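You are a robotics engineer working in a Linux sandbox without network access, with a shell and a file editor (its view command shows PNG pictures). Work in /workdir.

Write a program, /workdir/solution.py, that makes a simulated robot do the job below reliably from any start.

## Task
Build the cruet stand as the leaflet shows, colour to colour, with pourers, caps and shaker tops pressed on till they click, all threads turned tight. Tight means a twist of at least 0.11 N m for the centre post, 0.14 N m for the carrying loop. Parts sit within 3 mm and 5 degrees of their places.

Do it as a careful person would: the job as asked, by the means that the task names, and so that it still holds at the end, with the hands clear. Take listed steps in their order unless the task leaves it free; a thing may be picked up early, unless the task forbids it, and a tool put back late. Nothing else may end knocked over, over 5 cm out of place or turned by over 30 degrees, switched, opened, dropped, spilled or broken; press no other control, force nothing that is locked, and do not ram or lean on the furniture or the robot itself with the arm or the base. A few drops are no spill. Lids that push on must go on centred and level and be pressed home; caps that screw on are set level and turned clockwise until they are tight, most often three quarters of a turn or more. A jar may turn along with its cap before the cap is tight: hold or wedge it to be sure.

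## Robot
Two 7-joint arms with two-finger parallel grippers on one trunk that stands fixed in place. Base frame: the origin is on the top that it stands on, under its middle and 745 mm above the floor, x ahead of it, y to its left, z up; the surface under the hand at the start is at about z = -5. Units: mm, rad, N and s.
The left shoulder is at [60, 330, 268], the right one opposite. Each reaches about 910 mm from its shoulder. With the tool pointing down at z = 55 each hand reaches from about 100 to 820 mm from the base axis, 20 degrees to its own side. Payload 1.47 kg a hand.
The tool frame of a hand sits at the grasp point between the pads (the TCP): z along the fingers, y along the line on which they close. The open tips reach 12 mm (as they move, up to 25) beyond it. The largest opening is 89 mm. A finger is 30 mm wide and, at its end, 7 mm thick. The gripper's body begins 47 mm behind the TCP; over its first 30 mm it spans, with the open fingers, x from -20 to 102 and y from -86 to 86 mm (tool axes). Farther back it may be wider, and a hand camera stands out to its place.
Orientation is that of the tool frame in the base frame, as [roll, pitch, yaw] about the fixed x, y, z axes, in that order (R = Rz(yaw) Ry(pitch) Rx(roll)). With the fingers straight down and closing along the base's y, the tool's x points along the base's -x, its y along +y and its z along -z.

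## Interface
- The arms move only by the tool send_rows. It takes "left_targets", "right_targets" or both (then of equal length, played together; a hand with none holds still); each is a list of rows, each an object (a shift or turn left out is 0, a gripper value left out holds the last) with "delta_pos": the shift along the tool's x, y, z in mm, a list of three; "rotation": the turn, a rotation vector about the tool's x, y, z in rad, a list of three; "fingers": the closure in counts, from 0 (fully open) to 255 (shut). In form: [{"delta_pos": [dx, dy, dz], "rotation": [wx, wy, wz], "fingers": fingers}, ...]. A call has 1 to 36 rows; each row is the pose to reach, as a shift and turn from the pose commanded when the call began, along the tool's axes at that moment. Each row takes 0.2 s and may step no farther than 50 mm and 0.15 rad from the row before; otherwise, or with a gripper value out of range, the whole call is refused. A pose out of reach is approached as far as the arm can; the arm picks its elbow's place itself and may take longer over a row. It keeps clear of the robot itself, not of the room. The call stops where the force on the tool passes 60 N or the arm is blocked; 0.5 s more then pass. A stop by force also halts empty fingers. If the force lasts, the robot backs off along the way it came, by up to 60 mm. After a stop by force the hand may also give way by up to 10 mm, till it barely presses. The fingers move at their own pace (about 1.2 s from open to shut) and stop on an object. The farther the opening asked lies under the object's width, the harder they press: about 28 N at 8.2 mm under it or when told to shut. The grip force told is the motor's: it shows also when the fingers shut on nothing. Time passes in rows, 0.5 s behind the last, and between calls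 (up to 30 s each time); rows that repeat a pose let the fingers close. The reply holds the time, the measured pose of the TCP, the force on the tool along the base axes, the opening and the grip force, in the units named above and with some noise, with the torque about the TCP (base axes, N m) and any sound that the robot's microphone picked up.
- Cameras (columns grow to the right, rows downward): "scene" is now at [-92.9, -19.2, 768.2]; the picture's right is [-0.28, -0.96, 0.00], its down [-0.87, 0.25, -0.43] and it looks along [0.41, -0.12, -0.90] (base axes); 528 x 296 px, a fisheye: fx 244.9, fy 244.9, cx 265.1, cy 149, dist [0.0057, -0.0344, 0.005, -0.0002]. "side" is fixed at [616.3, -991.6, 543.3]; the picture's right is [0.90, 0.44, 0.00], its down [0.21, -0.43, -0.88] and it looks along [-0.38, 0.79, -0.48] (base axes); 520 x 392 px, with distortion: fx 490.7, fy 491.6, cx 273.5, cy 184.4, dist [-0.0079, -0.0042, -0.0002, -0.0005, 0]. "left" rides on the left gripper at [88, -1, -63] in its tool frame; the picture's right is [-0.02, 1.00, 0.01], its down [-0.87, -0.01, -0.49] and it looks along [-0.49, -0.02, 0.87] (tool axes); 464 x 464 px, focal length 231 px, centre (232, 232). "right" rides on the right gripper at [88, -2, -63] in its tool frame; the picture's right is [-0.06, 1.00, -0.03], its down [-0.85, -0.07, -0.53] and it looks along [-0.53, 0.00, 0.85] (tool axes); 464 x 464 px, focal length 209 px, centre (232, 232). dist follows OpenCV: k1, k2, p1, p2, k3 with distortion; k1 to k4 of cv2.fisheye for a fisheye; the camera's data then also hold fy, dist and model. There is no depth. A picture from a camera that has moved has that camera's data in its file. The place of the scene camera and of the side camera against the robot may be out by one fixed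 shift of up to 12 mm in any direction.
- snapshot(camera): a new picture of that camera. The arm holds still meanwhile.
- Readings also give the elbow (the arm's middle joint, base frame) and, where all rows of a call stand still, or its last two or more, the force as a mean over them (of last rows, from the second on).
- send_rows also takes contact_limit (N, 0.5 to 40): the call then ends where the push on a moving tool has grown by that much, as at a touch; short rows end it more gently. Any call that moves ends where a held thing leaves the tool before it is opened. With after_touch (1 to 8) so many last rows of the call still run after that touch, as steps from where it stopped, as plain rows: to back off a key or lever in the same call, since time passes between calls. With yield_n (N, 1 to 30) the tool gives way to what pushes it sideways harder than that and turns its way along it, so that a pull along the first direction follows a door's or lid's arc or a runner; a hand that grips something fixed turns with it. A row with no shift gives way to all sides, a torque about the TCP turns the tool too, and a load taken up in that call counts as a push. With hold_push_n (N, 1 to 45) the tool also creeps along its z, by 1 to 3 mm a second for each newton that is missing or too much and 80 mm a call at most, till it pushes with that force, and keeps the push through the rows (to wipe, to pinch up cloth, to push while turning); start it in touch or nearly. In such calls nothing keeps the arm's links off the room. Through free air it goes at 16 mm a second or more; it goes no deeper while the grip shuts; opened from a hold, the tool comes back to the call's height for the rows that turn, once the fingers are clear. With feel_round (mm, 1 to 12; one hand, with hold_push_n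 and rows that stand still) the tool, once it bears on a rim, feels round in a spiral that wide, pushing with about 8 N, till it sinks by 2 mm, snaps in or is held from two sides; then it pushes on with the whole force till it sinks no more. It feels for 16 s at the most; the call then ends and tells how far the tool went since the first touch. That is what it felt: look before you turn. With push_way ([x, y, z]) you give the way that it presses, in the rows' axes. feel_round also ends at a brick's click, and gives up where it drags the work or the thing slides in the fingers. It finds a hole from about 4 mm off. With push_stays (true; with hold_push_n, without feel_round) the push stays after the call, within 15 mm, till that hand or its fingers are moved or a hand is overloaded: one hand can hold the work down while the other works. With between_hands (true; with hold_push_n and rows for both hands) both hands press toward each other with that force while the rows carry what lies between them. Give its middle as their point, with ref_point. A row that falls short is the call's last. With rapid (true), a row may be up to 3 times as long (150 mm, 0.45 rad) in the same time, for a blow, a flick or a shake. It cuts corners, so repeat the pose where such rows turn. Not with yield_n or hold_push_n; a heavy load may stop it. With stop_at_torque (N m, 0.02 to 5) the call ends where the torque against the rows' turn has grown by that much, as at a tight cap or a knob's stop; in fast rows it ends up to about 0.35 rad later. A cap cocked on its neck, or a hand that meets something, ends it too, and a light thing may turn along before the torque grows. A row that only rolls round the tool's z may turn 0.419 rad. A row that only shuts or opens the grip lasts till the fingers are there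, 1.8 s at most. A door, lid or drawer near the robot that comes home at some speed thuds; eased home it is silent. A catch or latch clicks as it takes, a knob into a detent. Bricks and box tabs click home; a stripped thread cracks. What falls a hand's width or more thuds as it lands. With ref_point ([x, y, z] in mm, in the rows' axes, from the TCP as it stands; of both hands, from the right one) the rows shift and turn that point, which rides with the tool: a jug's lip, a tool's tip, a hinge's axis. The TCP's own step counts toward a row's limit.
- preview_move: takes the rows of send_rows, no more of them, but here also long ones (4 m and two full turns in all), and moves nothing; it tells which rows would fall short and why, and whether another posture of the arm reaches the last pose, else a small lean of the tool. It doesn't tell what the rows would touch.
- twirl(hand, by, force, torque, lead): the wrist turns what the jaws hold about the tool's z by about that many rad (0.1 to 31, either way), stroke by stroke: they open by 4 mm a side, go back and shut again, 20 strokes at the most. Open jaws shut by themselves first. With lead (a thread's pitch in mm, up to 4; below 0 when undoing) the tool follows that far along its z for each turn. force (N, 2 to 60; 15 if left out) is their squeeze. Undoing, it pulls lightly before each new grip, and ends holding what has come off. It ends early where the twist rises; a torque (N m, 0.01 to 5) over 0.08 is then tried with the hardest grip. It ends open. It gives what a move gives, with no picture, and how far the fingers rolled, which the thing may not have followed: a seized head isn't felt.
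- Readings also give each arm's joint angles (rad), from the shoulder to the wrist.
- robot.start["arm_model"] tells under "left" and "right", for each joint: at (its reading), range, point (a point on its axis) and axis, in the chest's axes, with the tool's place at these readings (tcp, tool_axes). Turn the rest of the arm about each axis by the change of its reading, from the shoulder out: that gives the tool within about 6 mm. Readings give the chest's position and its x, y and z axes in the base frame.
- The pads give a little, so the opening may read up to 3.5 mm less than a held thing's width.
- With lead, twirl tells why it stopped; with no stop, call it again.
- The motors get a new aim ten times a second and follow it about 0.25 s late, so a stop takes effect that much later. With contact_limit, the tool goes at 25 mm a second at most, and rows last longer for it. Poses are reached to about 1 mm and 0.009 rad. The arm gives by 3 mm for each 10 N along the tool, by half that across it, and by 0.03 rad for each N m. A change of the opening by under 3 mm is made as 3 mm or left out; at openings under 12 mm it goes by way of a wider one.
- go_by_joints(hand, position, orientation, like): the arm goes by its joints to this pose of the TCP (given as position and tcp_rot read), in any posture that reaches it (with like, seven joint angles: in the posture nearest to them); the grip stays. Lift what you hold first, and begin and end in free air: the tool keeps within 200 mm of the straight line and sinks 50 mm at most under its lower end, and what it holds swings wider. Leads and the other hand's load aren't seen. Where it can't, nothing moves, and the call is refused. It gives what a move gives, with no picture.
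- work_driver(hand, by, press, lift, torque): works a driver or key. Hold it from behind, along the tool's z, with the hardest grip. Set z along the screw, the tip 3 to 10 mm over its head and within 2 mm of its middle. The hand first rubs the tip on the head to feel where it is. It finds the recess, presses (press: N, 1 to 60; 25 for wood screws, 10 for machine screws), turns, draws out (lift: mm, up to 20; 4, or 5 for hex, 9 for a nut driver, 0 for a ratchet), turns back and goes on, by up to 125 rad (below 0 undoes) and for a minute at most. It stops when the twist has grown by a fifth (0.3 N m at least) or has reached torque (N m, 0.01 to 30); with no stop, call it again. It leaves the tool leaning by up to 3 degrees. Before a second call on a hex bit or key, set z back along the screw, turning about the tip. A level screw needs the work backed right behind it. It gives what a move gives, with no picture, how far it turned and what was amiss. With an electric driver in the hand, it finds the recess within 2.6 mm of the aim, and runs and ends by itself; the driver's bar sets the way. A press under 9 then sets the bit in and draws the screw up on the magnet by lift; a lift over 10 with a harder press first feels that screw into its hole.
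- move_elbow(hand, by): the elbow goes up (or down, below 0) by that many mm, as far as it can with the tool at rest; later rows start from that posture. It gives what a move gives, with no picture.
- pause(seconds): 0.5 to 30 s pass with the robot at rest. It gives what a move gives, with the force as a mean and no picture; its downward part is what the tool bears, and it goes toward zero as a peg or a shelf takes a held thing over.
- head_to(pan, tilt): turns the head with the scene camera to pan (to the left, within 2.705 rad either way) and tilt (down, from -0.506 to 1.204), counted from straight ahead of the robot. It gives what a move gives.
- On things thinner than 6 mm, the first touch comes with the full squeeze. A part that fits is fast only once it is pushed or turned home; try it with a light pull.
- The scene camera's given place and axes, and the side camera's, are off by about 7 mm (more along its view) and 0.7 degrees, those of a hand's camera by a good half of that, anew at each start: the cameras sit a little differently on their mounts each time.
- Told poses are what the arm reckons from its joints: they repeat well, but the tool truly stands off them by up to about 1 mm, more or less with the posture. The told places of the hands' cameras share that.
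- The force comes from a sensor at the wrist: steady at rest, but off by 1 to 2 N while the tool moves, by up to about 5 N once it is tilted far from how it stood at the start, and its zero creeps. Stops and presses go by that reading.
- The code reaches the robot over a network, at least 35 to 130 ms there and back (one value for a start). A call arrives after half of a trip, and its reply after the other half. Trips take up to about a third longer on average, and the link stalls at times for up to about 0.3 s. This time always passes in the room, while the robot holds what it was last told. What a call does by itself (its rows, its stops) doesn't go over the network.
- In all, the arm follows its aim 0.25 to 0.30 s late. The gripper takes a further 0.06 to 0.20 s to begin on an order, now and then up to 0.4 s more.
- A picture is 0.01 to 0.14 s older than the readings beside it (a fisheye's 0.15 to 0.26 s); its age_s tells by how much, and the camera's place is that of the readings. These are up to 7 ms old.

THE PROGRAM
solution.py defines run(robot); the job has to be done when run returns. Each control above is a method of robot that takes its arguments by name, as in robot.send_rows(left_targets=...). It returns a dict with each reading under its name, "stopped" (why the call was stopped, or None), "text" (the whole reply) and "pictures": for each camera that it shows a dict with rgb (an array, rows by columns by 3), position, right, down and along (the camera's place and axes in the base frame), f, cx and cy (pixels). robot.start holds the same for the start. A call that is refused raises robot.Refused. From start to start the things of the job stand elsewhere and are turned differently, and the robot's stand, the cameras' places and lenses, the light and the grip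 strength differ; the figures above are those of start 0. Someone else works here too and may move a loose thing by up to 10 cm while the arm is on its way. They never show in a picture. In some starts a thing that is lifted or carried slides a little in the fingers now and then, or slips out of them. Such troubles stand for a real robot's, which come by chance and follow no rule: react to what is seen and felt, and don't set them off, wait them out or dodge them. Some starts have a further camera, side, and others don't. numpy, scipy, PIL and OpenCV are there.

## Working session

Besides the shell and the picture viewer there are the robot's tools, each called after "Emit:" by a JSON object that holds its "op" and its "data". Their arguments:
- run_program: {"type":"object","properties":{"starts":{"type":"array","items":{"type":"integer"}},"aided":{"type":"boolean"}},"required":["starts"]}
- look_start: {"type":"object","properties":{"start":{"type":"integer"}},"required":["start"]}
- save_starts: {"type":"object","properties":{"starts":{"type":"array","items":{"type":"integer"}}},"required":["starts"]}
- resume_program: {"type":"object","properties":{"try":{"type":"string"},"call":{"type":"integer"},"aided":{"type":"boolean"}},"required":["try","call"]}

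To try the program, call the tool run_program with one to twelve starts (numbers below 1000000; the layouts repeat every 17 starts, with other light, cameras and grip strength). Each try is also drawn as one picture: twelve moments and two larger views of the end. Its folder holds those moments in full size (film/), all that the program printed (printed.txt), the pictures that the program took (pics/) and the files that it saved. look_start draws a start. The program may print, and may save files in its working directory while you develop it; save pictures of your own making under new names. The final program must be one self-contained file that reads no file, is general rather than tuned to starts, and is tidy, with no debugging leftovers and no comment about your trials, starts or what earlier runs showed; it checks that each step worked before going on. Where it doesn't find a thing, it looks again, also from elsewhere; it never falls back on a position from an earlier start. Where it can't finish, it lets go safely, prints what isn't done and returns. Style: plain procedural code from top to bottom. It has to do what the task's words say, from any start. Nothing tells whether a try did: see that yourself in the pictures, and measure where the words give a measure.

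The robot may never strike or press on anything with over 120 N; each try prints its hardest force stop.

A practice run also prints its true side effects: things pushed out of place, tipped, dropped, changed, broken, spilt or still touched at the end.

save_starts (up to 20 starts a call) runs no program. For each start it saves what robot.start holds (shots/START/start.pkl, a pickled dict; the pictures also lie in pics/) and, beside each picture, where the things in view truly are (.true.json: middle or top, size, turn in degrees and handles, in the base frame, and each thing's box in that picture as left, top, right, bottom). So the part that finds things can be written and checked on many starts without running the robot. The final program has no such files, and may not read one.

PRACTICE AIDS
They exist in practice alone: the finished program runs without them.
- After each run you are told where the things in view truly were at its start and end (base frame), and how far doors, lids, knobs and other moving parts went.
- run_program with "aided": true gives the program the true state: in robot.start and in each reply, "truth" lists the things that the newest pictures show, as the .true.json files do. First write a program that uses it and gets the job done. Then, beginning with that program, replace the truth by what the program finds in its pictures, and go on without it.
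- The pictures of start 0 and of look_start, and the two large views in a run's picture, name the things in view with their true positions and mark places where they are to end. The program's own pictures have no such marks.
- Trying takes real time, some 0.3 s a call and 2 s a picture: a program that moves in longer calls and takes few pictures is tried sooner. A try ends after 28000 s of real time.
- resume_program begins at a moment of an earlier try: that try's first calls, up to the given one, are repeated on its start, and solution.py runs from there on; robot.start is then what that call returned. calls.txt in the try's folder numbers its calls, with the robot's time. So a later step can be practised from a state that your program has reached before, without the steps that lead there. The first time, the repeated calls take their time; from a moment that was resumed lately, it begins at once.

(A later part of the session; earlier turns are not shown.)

View /tmp/m.png

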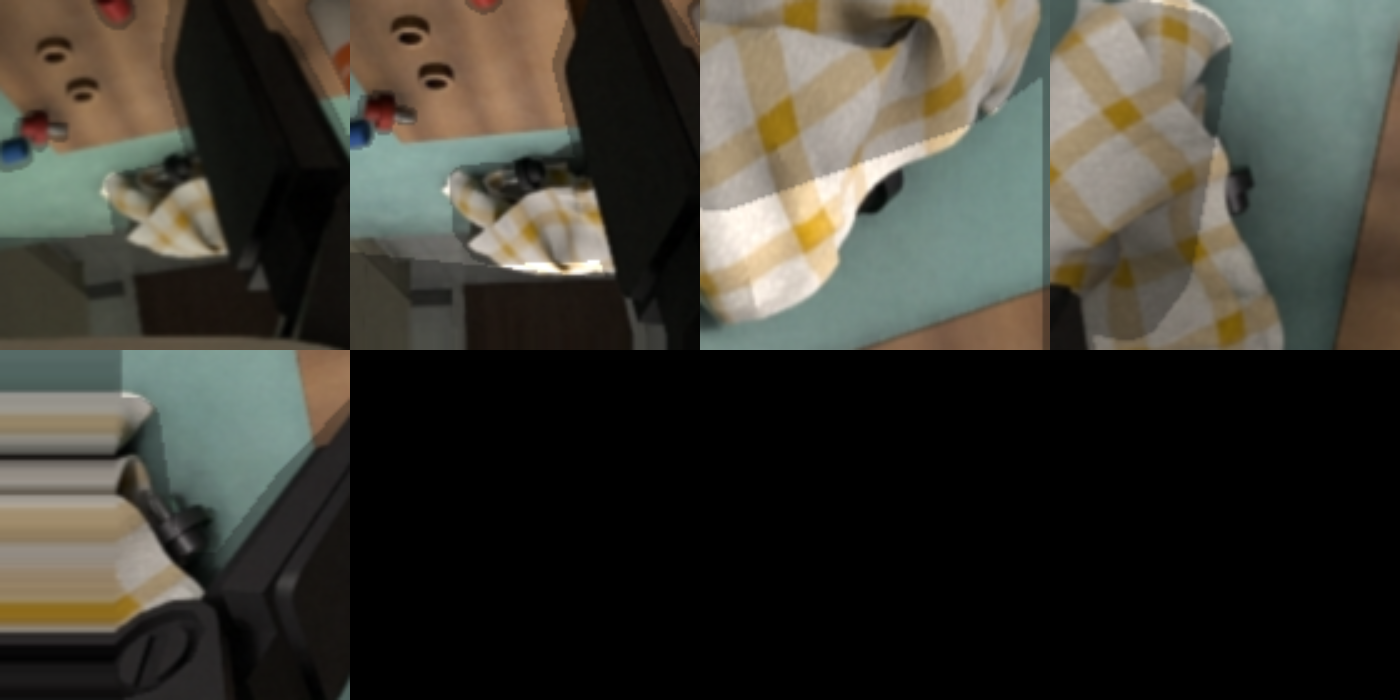

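```bash
cd /workdir; ls dev; wc -l dev/p*.py; cat dev/build.sh; cat dev/p1_head.py dev/devlog.py dev/p2_arm.py
```

```text
bases.pkl
build.sh
devlog.py
devres.py
e1.py
e10.py
e2.py
e3.py
e4.py
e5.py
e6.py
e7.py
e8.py
e9.py
explib.py
g1.py
g2.py
g3.py
g4.py
g5.py
h1.py
h10.py
h2.py
h3.py
h4.py
h5.py
h6.py
h7.py
h8.py
h9.py
kin.py
lg
lq
mont.py
off.py
ov.py
p1_head.py
p2_arm.py
p3_eye.py
p4_shape.py
p5_parts.py
p6_survey.py
p7_grip.py
p8_job.py
s1.py
t1.py
t2.py
t3.py
truth.py
vis.py
   43 dev/p1_head.py
  341 dev/p2_arm.py
   76 dev/p3_eye.py
  111 dev/p4_shape.py
  221 dev/p5_parts.py
  200 dev/p6_survey.py
  273 dev/p7_grip.py
  165 dev/p8_job.py
 1430 total
#!/bin/bash
# build.sh [last part]: concatenates the parts into ../solution.py
cd /workdir/dev
cat p1_head.py devlog.py p[2-8]_*.py > ../solution.py
printf '\n\n' >> ../solution.py
cat ${1:-p9_run.py} >> ../solution.py
python -m pyflakes ../solution.py 2>/dev/null || python -m py_compile ../solution.py
"""Builds the cruet stand in the leaflet's order.

The hand cameras find the parts and are calibrated on the wells of the base. Each part is measured
from close by, taken with a grip that also suits its place, set there by touch, and then checked.
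Lengths are in mm, angles in rad and forces in N; places are in the robot's base frame.
"""
from functools import lru_cache

import cv2
import numpy as np
from scipy.spatial.transform import Rotation as Rot

HANDS = ('left', 'right')
UP = np.array([0.0, 0.0, 1.0])

# All that is known in this run: the robot, its last readings, the parts and what stands around.
W = {}


def unit(v):
    v = np.asarray(v, float)
    return v / (np.linalg.norm(v, axis=-1, keepdims=True) + 1e-12)


def turn(axis, angle):
    return Rot.from_rotvec(unit(axis) * angle).as_matrix()


def heading(angle):
    return np.array([np.cos(angle), np.sin(angle), 0.0])


def bearing(v):
    return np.arctan2(v[1], v[0])


def wrap(angle):
    return (angle + np.pi) % (2 * np.pi) - np.pi


def tool_axes(yaw, tilt=0.0):
    """Fingers down and the camera on the side of yaw; a tilt over 0 raises the camera's side."""
    return turn(UP, yaw) @ turn([0, 1, 0], -tilt) @ np.diag([1.0, -1.0, -1.0])


import time as _time, sys as _sys, pickle as _pickle, copy as _copy  # DEV
np.set_printoptions(suppress=True, linewidth=250, precision=2)  # DEV
_LOG = {'n': 0, 't0': _time.time()}  # DEV


def log(*a):  # DEV
    if 'f' not in _LOG:  # DEV
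        _LOG['f'] = open('log.txt', 'w')  # DEV
    a = [round(float(x), 2) if isinstance(x, (float, np.floating)) else x for x in a]  # DEV
    print('[%.1f %d]' % (W.get('reply', {}).get('t', 0), _time.time() - _LOG['t0']), *a, file=_LOG['f'], flush=True)  # DEV


def log_reply(hand, r, aim):  # DEV
    skip = ('t:', 'left_', 'right_', 'chest', 'head ', 'stops so far', 'left joints allow', 'right joints allow')  # DEV
    p, R = tool_pose(hand)  # DEV
    log('   .', hand, p, 'e', None if aim is None else p - aim[0], 'F', force(hand), 'T', np.array(r[hand + '_wrist_torque']), 'w', opening(hand), r[hand + '_grip_force'], *[l for l in r['text'].split('\n') if not l.startswith(skip)])  # DEV


def keep(view, picture):  # DEV
    _LOG['n'] += 1  # DEV
    view['n'] = _LOG['n']  # DEV
    state = {k: W[k] for k in W if k not in ('robot', 'reply', 'arm', 'views')}  # DEV
    state['reply'] = {k: v for k, v in W['reply'].items() if k not in ('pictures', 'text', 'arm_model')}  # DEV
    with open('views.pkl', 'ab') as f:  # DEV
        _pickle.dump(dict(hand=view['hand'], picture={k: v for k, v in picture.items() if k != 'rgb'}, state=state), f)  # DEV
    log('   snap', _LOG['n'], view['hand'])  # DEV


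# ---------------------------------------------------------------- kinematics

def load_arms(start):
    chest = np.array(start['chest position'], float)
    for hand in HANDS:
        model = start['arm_model'][hand]
        axis = unit(model['axis'])
        W['arm'][hand] = dict(
            at=np.array(model['at']), low=np.array(model['range'])[:, 0], high=np.array(model['range'])[:, 1],
            point=np.array(model['point']) + chest, axis=axis, cross=[np.cross(np.eye(3), a) for a in axis],
            tcp=np.array(model['tcp']) + chest, axes=Rot.from_matrix(np.array(model['tool_axes']).T).as_matrix())


def forward(hand, q):
    """For rows of joint angles: the TCP, the tool's axes, and a point and the axis of each joint."""
    arm, q = W['arm'][hand], np.atleast_2d(q)
    R, shift = np.tile(np.eye(3), (len(q), 1, 1)), np.zeros((len(q), 3))
    points, axes = np.zeros((len(q), 7, 3)), np.zeros((len(q), 7, 3))
    for j in range(7):
        points[:, j] = R @ arm['point'][j] + shift
        axes[:, j] = R @ arm['axis'][j]
        K, angle = arm['cross'][j], (q[:, j] - arm['at'][j])[:, None, None]
        R = R @ (np.eye(3) + np.sin(angle) * K + (1 - np.cos(angle)) * (K @ K))
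        shift = points[:, j] - R @ arm['point'][j]
    return R @ arm['tcp'] + shift, R @ arm['axes'], points, axes


EASY_POSTURE = np.array([0, -0.2, 0, 2.1, 0, 1.2, 0])
EASY_WEIGHT = np.array([0.3, 0.6, 0.7, 0.3, 0.45, 0.35, 0.15])


def inverse(hand, p, R, q, steps, relax=0):
    """Joint angles near q for tool poses. The first `relax` steps also draw toward an easy posture."""
    arm, q = W['arm'][hand], np.atleast_2d(q).copy()
    for step in range(steps):
        tcp, axes, points, joint_axes = forward(hand, q)
        error = np.hstack([(p - tcp) / 250, Rot.from_matrix(R @ axes.transpose(0, 2, 1)).as_rotvec()])
        J = np.concatenate([np.cross(joint_axes, tcp[:, None] - points) / 250, joint_axes], 2)
        pull = np.zeros_like(q)
        if step < relax:
            pull = 0.5 * (np.clip(q, arm['low'] + 0.4, arm['high'] - 0.4) - q) + 0.15 * EASY_WEIGHT ** 2 * (EASY_POSTURE - q)
        rest = error - np.einsum('njk,nj->nk', J, pull)
        dq = pull + (J @ np.linalg.solve(J.transpose(0, 2, 1) @ J + 1e-3 * np.eye(6), rest[:, :, None]))[:, :, 0]
        q += dq / np.maximum(1, np.abs(dq).max(1) / 0.6)[:, None]
        if relax:
            q[:, ::2] = wrap(q[:, ::2])
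    return q, (np.linalg.norm(error, axis=1) < 4e-3) & (joint_room(hand, q) > 0.04)


def joint_room(hand, q):
    arm = W['arm'][hand]
    return np.minimum(q - arm['low'], arm['high'] - q).min(-1)


# ---------------------------------------------------------------- clearance

def tip_reach(width):
    """How far the finger tips stand beyond the TCP at an opening."""
    return np.sqrt(55.0 ** 2 - (width / 2 - 9.0) ** 2) - 30.0


def hand_balls(width):
    """Balls (x, y, z, radius) that fill the hand, in its tool frame; those of the fingers come first."""
    tip, balls = tip_reach(width), []
    for side in (-1, 1):
        balls += [(x, side * (width / 2 + 3.5), tip - z, 3.5) for x in (-12, -4, 4, 12) for z in (3, 12, 23, 35)]
        balls += [(x, side * (width / 2 + 9), tip - z, 5) for x in (-5, 5) for z in (18, 32)]
    for side in (-1, 1):
        balls += [(0, side * (width / 2 + 12), tip - 47, 14), (0, side * (width / 2 + 26), tip - 61, 13),
                  (0, side * (56 + 0.25 * width), -33 - 0.38 * width, 13)]
    for z in (-56, -74, -94, -116, -138):
        back, front = -12 + 0.16 * (z + 56), 21 - 0.08 * (z + 56)
        balls += [(x, y, z, 12) for x in (back, front) for y in (-43, -26, -9, 9, 26, 43)]
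        balls += [(4, y, z, 12) for y in ((-43, -26, -9, 9, 26, 43) if z == -56 else (-43, 43))]
    balls += [(x, y, z, 9) for x in (-51, -38) for y in (-16, 0, 16) for z in (-88, -101, -114)]
    balls += [(93, 0, -79, 27), (72, 0, -97, 12), (52, 0, -111, 12), (0, 45, -165, 14), (0, -45, -165, 14)]
    balls += [(0, 0, z, 46) for z in (-165, -200, -235, -268)]
    return np.array(balls, float)


FINGER_BALLS = 40


def arm_balls(points):
    """Balls round the links from the shoulder to the wrist, for rows of joint points."""
    shoulder, upper, elbow, wrist = points[:, 1], points[:, 2], points[:, 3], points[:, 5]
    middles = [shoulder, (shoulder + upper) / 2, (upper + elbow) / 2]
    middles += [elbow + t * (wrist - elbow) for t in (0.25, 0.5, 0.75, 1.0)]
    return np.stack(middles, 1), np.array([95.0, 85, 105, 100, 85, 70, 68])


def block(middle, half, radius=0.0, axes=np.eye(3)):
    """An obstacle: a box whose edges along its z are rounded by radius, so also a cylinder."""
    return dict(middle=np.array(middle, float), half=np.array(half, float), radius=radius, axes=axes)


def block_distance(b, X):
    d = np.abs((X - b['middle']) @ b['axes']) - b['half']
    x, y, z = d[..., 0], d[..., 1], d[..., 2]
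    flat = np.hypot(np.maximum(x, 0), np.maximum(y, 0)) + np.minimum(np.maximum(x, y), 0) - b['radius']
    return np.hypot(np.maximum(flat, 0), np.maximum(z, 0)) + np.minimum(np.maximum(flat, z), 0)


def gaps(X, radii, blocks):
    """The free space round each ball, up to 40 mm."""
    gap = np.full(X.shape[:-1], 40.0)
    middle = X.mean(-2)
    extent = (np.linalg.norm(X - middle[:, None], axis=-1) + radii).max(-1)
    for b in blocks:
        near = block_distance(b, middle) < extent + 40
        if near.any():
            gap[near] = np.minimum(gap[near], block_distance(b, X[near]) - radii)
    return gap


def tool_gaps(p, R, balls, blocks):
    return gaps(balls[:, :3] @ R.transpose(0, 2, 1) + p[:, None], balls[:, 3], blocks)


def robot_blocks():
    blocks = [block([0, 0, 30], [0, 0, 45], 56), block([0, 0, 105], [78, 26, 22]), block([-35, 0, 450], [45, 0, 380], 30)]
    for hand in HANDS:
        x, y, z = W['arm'][hand]['point'][0]
        blocks += [block([x, y, z / 2], [0, 0, z / 2], 56), block([x, y, 0], [0, 0, 12], 65)]
    return blocks


def posture_gaps(hand, q, blocks, other_q):
    """The least free space of an arm's links, and of its hand toward the robot's own arms."""
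    tcp, axes, points, _ = forward(hand, q)
    links, radii = arm_balls(points)
    gap = gaps(links[:, 2:], radii[2:], blocks).min(1)
    spine = np.array([[0, 0, 0], [0, 0, -90], [90, 0, -80], [0, 0, -170], [0, 0, -260.0]])
    spine_radii = np.array([45.0, 68, 25, 48, 48])
    own = np.concatenate([links, spine @ axes.transpose(0, 2, 1) + tcp[:, None]], 1)
    radii = np.r_[radii, spine_radii]
    gap = np.minimum(gap, (np.linalg.norm(own[:, 6:] - own[:, :1], axis=2) - radii[6:] - 80).min(1))
    tcp, axes, points, _ = forward(other_hand(hand), other_q)
    other = np.vstack([arm_balls(points)[0][0], spine @ axes[0].T + tcp])
    between = np.linalg.norm(own[:, :, None] - other, axis=3) - radii[:, None] - radii
    return np.minimum(gap, between.min((1, 2)))


# ---------------------------------------------------------------- moving

def other_hand(hand):
    return HANDS[1 - HANDS.index(hand)]


def joints(hand):
    return np.array(W['reply'][hand + '_joint angles'], float)


def opening(hand):
    return W['reply'][hand + '_width']


def force(hand):
    return np.array(W['reply'][hand + '_contact_force'], float)


def tool_pose(hand):
    reply = W['reply']
    return np.array(reply[hand + '_position'], float), Rot.from_euler('xyz', reply[hand + '_tcp_rot']).as_matrix()


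def take_reply(hand, reply, aim):
    """Keeps the readings, and the pose that the next rows count from."""
    W['reply'] = reply
    W['clicked'] |= any(line.startswith('heard') and ('snap' in line or 'click' in line) for line in reply['text'].split('\n'))
    p, R = tool_pose(hand)
    astray = aim is None or reply['stopped'] or np.linalg.norm(p - aim[0]) > 2.2 + 0.5 * np.linalg.norm(force(hand))
    W['aim'][hand] = (p, R) if astray else aim
    log_reply(hand, reply, aim)  # DEV
    return reply


def rows_along(hand, poses, step, swing=0.14):
    """Rows that lead through the poses in straight lines."""
    p0, R0 = W['aim'][hand]
    rows, (p1, R1) = [], (p0, R0)
    for p, R in poses:
        w = Rot.from_matrix(R1.T @ R).as_rotvec()
        count = int(max(1, np.ceil(np.linalg.norm(p - p1) / step), np.ceil(np.linalg.norm(w) / swing)))
        for t in np.arange(1, count + 1) / count:
            rotation = Rot.from_matrix(R0.T @ R1) * Rot.from_rotvec(t * w)
            rows.append(dict(delta_pos=(R0.T @ (p1 + t * (p - p1) - p0)).tolist(), rotation=rotation.as_rotvec().tolist()))
        p1, R1 = p, R
    return rows


def slide(hand, p, R=None, step=40.0, swing=0.14, **options):
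    """Moves the tool in a straight line."""
    R = W['aim'][hand][1] if R is None else R
    step = max(step, np.linalg.norm(p - W['aim'][hand][0]) / 35)
    rows = rows_along(hand, [(p, R)], step, swing)
    return take_reply(hand, W['robot'].send_rows(**{hand + '_targets': rows}, **options), (np.array(p), R))


def feel_to(hand, p, R, limit, step=5.0):
    """Moves the tool in a straight line till it bears on something. Gives how far it stays short."""
    way, short = unit(p - W['aim'][hand][0]), np.inf
    for _ in range(6):
        stopped = slide(hand, p, R, step, contact_limit=limit)['stopped']
        before, short = short, (p - tool_pose(hand)[0]) @ way
        if not stopped or before - short < 1:
            break
    return short


def set_opening(hand, width):
    if abs(opening(hand) - width) < 1.5:
        return
    counts = int(np.clip(round(255 * (1 - width / 89.0)), 0, 255))
    take_reply(hand, W['robot'].send_rows(**{hand + '_targets': [dict(fingers=counts)]}), W['aim'][hand])


def in_reach(hand, poses):
    """Whether the robot itself would follow these poses from where the hand is."""
    rows = rows_along(hand, poses, 25.0, 0.3)
    return 'fall short' not in W['robot'].preview_move(**{hand + '_targets': rows[:36]})['text']


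def leg_gap(hand, q0, q1, balls, blocks):
    """The free space along a straight way in the joints. Where it only opens from a narrow end, that doesn't count."""
    count = int(np.abs(q1 - q0).max() / 0.04) + 4
    q = np.linspace(q0, q1, count)
    tcp, axes = forward(hand, q)[:2]
    gap = np.minimum(tool_gaps(tcp, axes, balls, blocks).min(1), 15 + posture_gaps(hand, q, blocks, joints(other_hand(hand))))
    from_end = 2.0 * np.arange(count)
    return np.where(gap > np.minimum(gap[0] + from_end, gap[-1] + from_end[::-1]) - 4, 40, gap).min()


def raised(hand, q):
    """Postures with the tool higher up or drawn back, as far as the arm can follow."""
    tcp, axes = forward(hand, q)[:2]
    found = []
    for way, steps in ((UP, (70, 140, 210)), (-axes[0, :, 2], (100,))):
        via = q
        for step in steps:
            via, ok = inverse(hand, tcp + step * way, axes, via, 8)
            if not ok[0] or tcp[0, 2] + step > 470:
                break
            found.append(via[0])
    return found


def swing_to(hand, q):
    """One straight way in the joints, in pieces short enough for the robot to take it as it is."""
    way = np.linspace(joints(hand), q, 21)
    tcp, axes = forward(hand, way)[:2]
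    bulge = np.linalg.norm(tcp - np.linspace(tcp[0], tcp[-1], 21), axis=1).max()
    if bulge > 150 or tcp[:, 2].min() < min(tcp[0, 2], tcp[-1, 2]) - 35:
        return swing_to(hand, way[10]) and swing_to(hand, q)
    try:
        reply = W['robot'].go_by_joints(hand=hand, position=tcp[-1].tolist(), like=q.tolist(),
                                        orientation=Rot.from_matrix(axes[-1]).as_euler('xyz').tolist())
    except W['robot'].Refused:
        log('refused', hand, q, joints(hand), _sys.exc_info()[1])  # DEV
        return False
    return not take_reply(hand, reply, (tcp[-1], axes[-1]))['stopped']


def travel(hand, q):
    """Takes the arm to a posture on a way that keeps it, and what it holds, clear of all else."""
    blocks, q0, known = obstacles(), joints(hand), {}
    balls = np.vstack([hand_balls(opening(hand)), held_balls(hand)])
    starts, ends = [[]] + [[a] for a in raised(hand, q0)], [[]] + [[b] for b in raised(hand, q)]
    high = (q0 + q) / 2 * [1, 0, 1, 0, 1, 1, 1] + [0, -0.45, 0, 1.9, 0, 0, 0]
    rest = np.r_[W['park'][hand][:6], high[6]]
    # A part is carried low where that can be done.
    routes = [(9 * len(m) * (hand in W['held']), a + m + b + [q]) for a in starts for b in ends for m in ([], [high], [rest])]
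    routes.sort(key=lambda r: r[0] + np.abs(np.diff([q0] + r[1], axis=0)).max(1).sum() + 0.7 * len(r[1]))
    for wanted in (22, 12, 5):
        for _, route in routes:
            for a, b in zip([q0] + route, route):
                key = a.tobytes() + b.tobytes()
                if key not in known:
                    known[key] = leg_gap(hand, a, b, balls, blocks)
                if known[key] < wanted:
                    break
            else:
                return all(swing_to(hand, via) for via in route)
    log('no route', hand, q0, q)  # DEV
    return False


def choose_parks(y):
    """Postures in which the hands wait, high up and out of the way of work at y."""
    for hand in HANDS:
        x, side, _ = W['arm'][hand]['point'][0]
        place = np.array([x, side, 450]) + 280 * heading(np.clip(y / 300, -0.6, 0.6) * (y * side > 0))
        W['park'][hand] = inverse(hand, place, tool_axes(0), EASY_POSTURE, 30, relax=20)[0][0]


def park(hand):
    q = np.r_[W['park'][hand][:6], np.clip(joints(hand)[6], -2, 2)]
    return np.abs(joints(hand) - q)[:6].max() < 0.05 or travel(hand, q)


def find_postures(hand, p, R, blocks):
    """For paths of tool poses (paths x poses): the best joint angles at the first pose, and their cost.

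    The cost is infinite where the arm can't follow a path."""
    count, length = p.shape[:2]
    wrist = p[:, -1] - 247 * R[:, -1, :, 2] - W['arm'][hand]['point'][0]
    toward = np.arctan2(wrist[:, 1], wrist[:, 0]) * W['arm'][hand]['axis'][0, 2]
    seeds = np.array([[0, -0.2, 0, 2.1, 0, 1.2, 0], [0.8, -0.5, -0.8, 2.4, -0.6, 1.2, 0], [-0.8, -0.5, 0.8, 2.4, 0.6, 1.2, 0],
                      [0, 0.2, 0, 2.1, 2.0, 0.6, -2], [0, 0.2, 0, 2.1, -2.0, 0.6, 2]])
    index = np.repeat(np.arange(count), len(seeds))
    q = np.tile(seeds, (count, 1))
    q[:, 0] += toward[index]
    q, ok = inverse(hand, p[index, -1], R[index, -1], q, 24, relax=19)
    cost = np.zeros(len(q))
    for k in range(length - 1, -1, -1):
        q, index, cost = q[ok], index[ok], cost[ok]
        if not len(q):
            return np.zeros((count, 7)), np.full(count, np.inf)
        before = q
        q, ok = inverse(hand, p[index, k], R[index, k], q, 6)
        gap = posture_gaps(hand, q, blocks, W['park'][other_hand(hand)])
        ok &= (gap > 0) & (np.abs(q - before)[:, :6].max(1) < 0.7)
        strain = (((q - EASY_POSTURE) * EASY_WEIGHT) ** 2).sum(1) + 12 * np.maximum(0.3 - joint_room(hand, q), 0)
        cost = np.maximum(cost, strain + 0.06 * (40 - gap) + 8 * np.maximum(0.7 - q[:, 3], 0))
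    cost = np.where(ok, cost + 0.3 * np.abs(q - joints(hand)).max(1), np.inf)
    best_q, best = np.zeros((count, 7)), np.full(count, np.inf)
    order = np.argsort(-cost)
    best_q[index[order]], best[index[order]] = q[order], cost[order]
    return best_q, best


def begin(robot):
    W.clear()
    W.update(robot=robot, reply=robot.start, arm={}, aim={}, park={}, held={}, parts={}, mounted=[], fixtures=[], clicked=False,
             mount={hand: np.zeros(6) for hand in HANDS})
    load_arms(robot.start)
    for hand in HANDS:
        W['aim'][hand] = tool_pose(hand)
    choose_parks(0)
```

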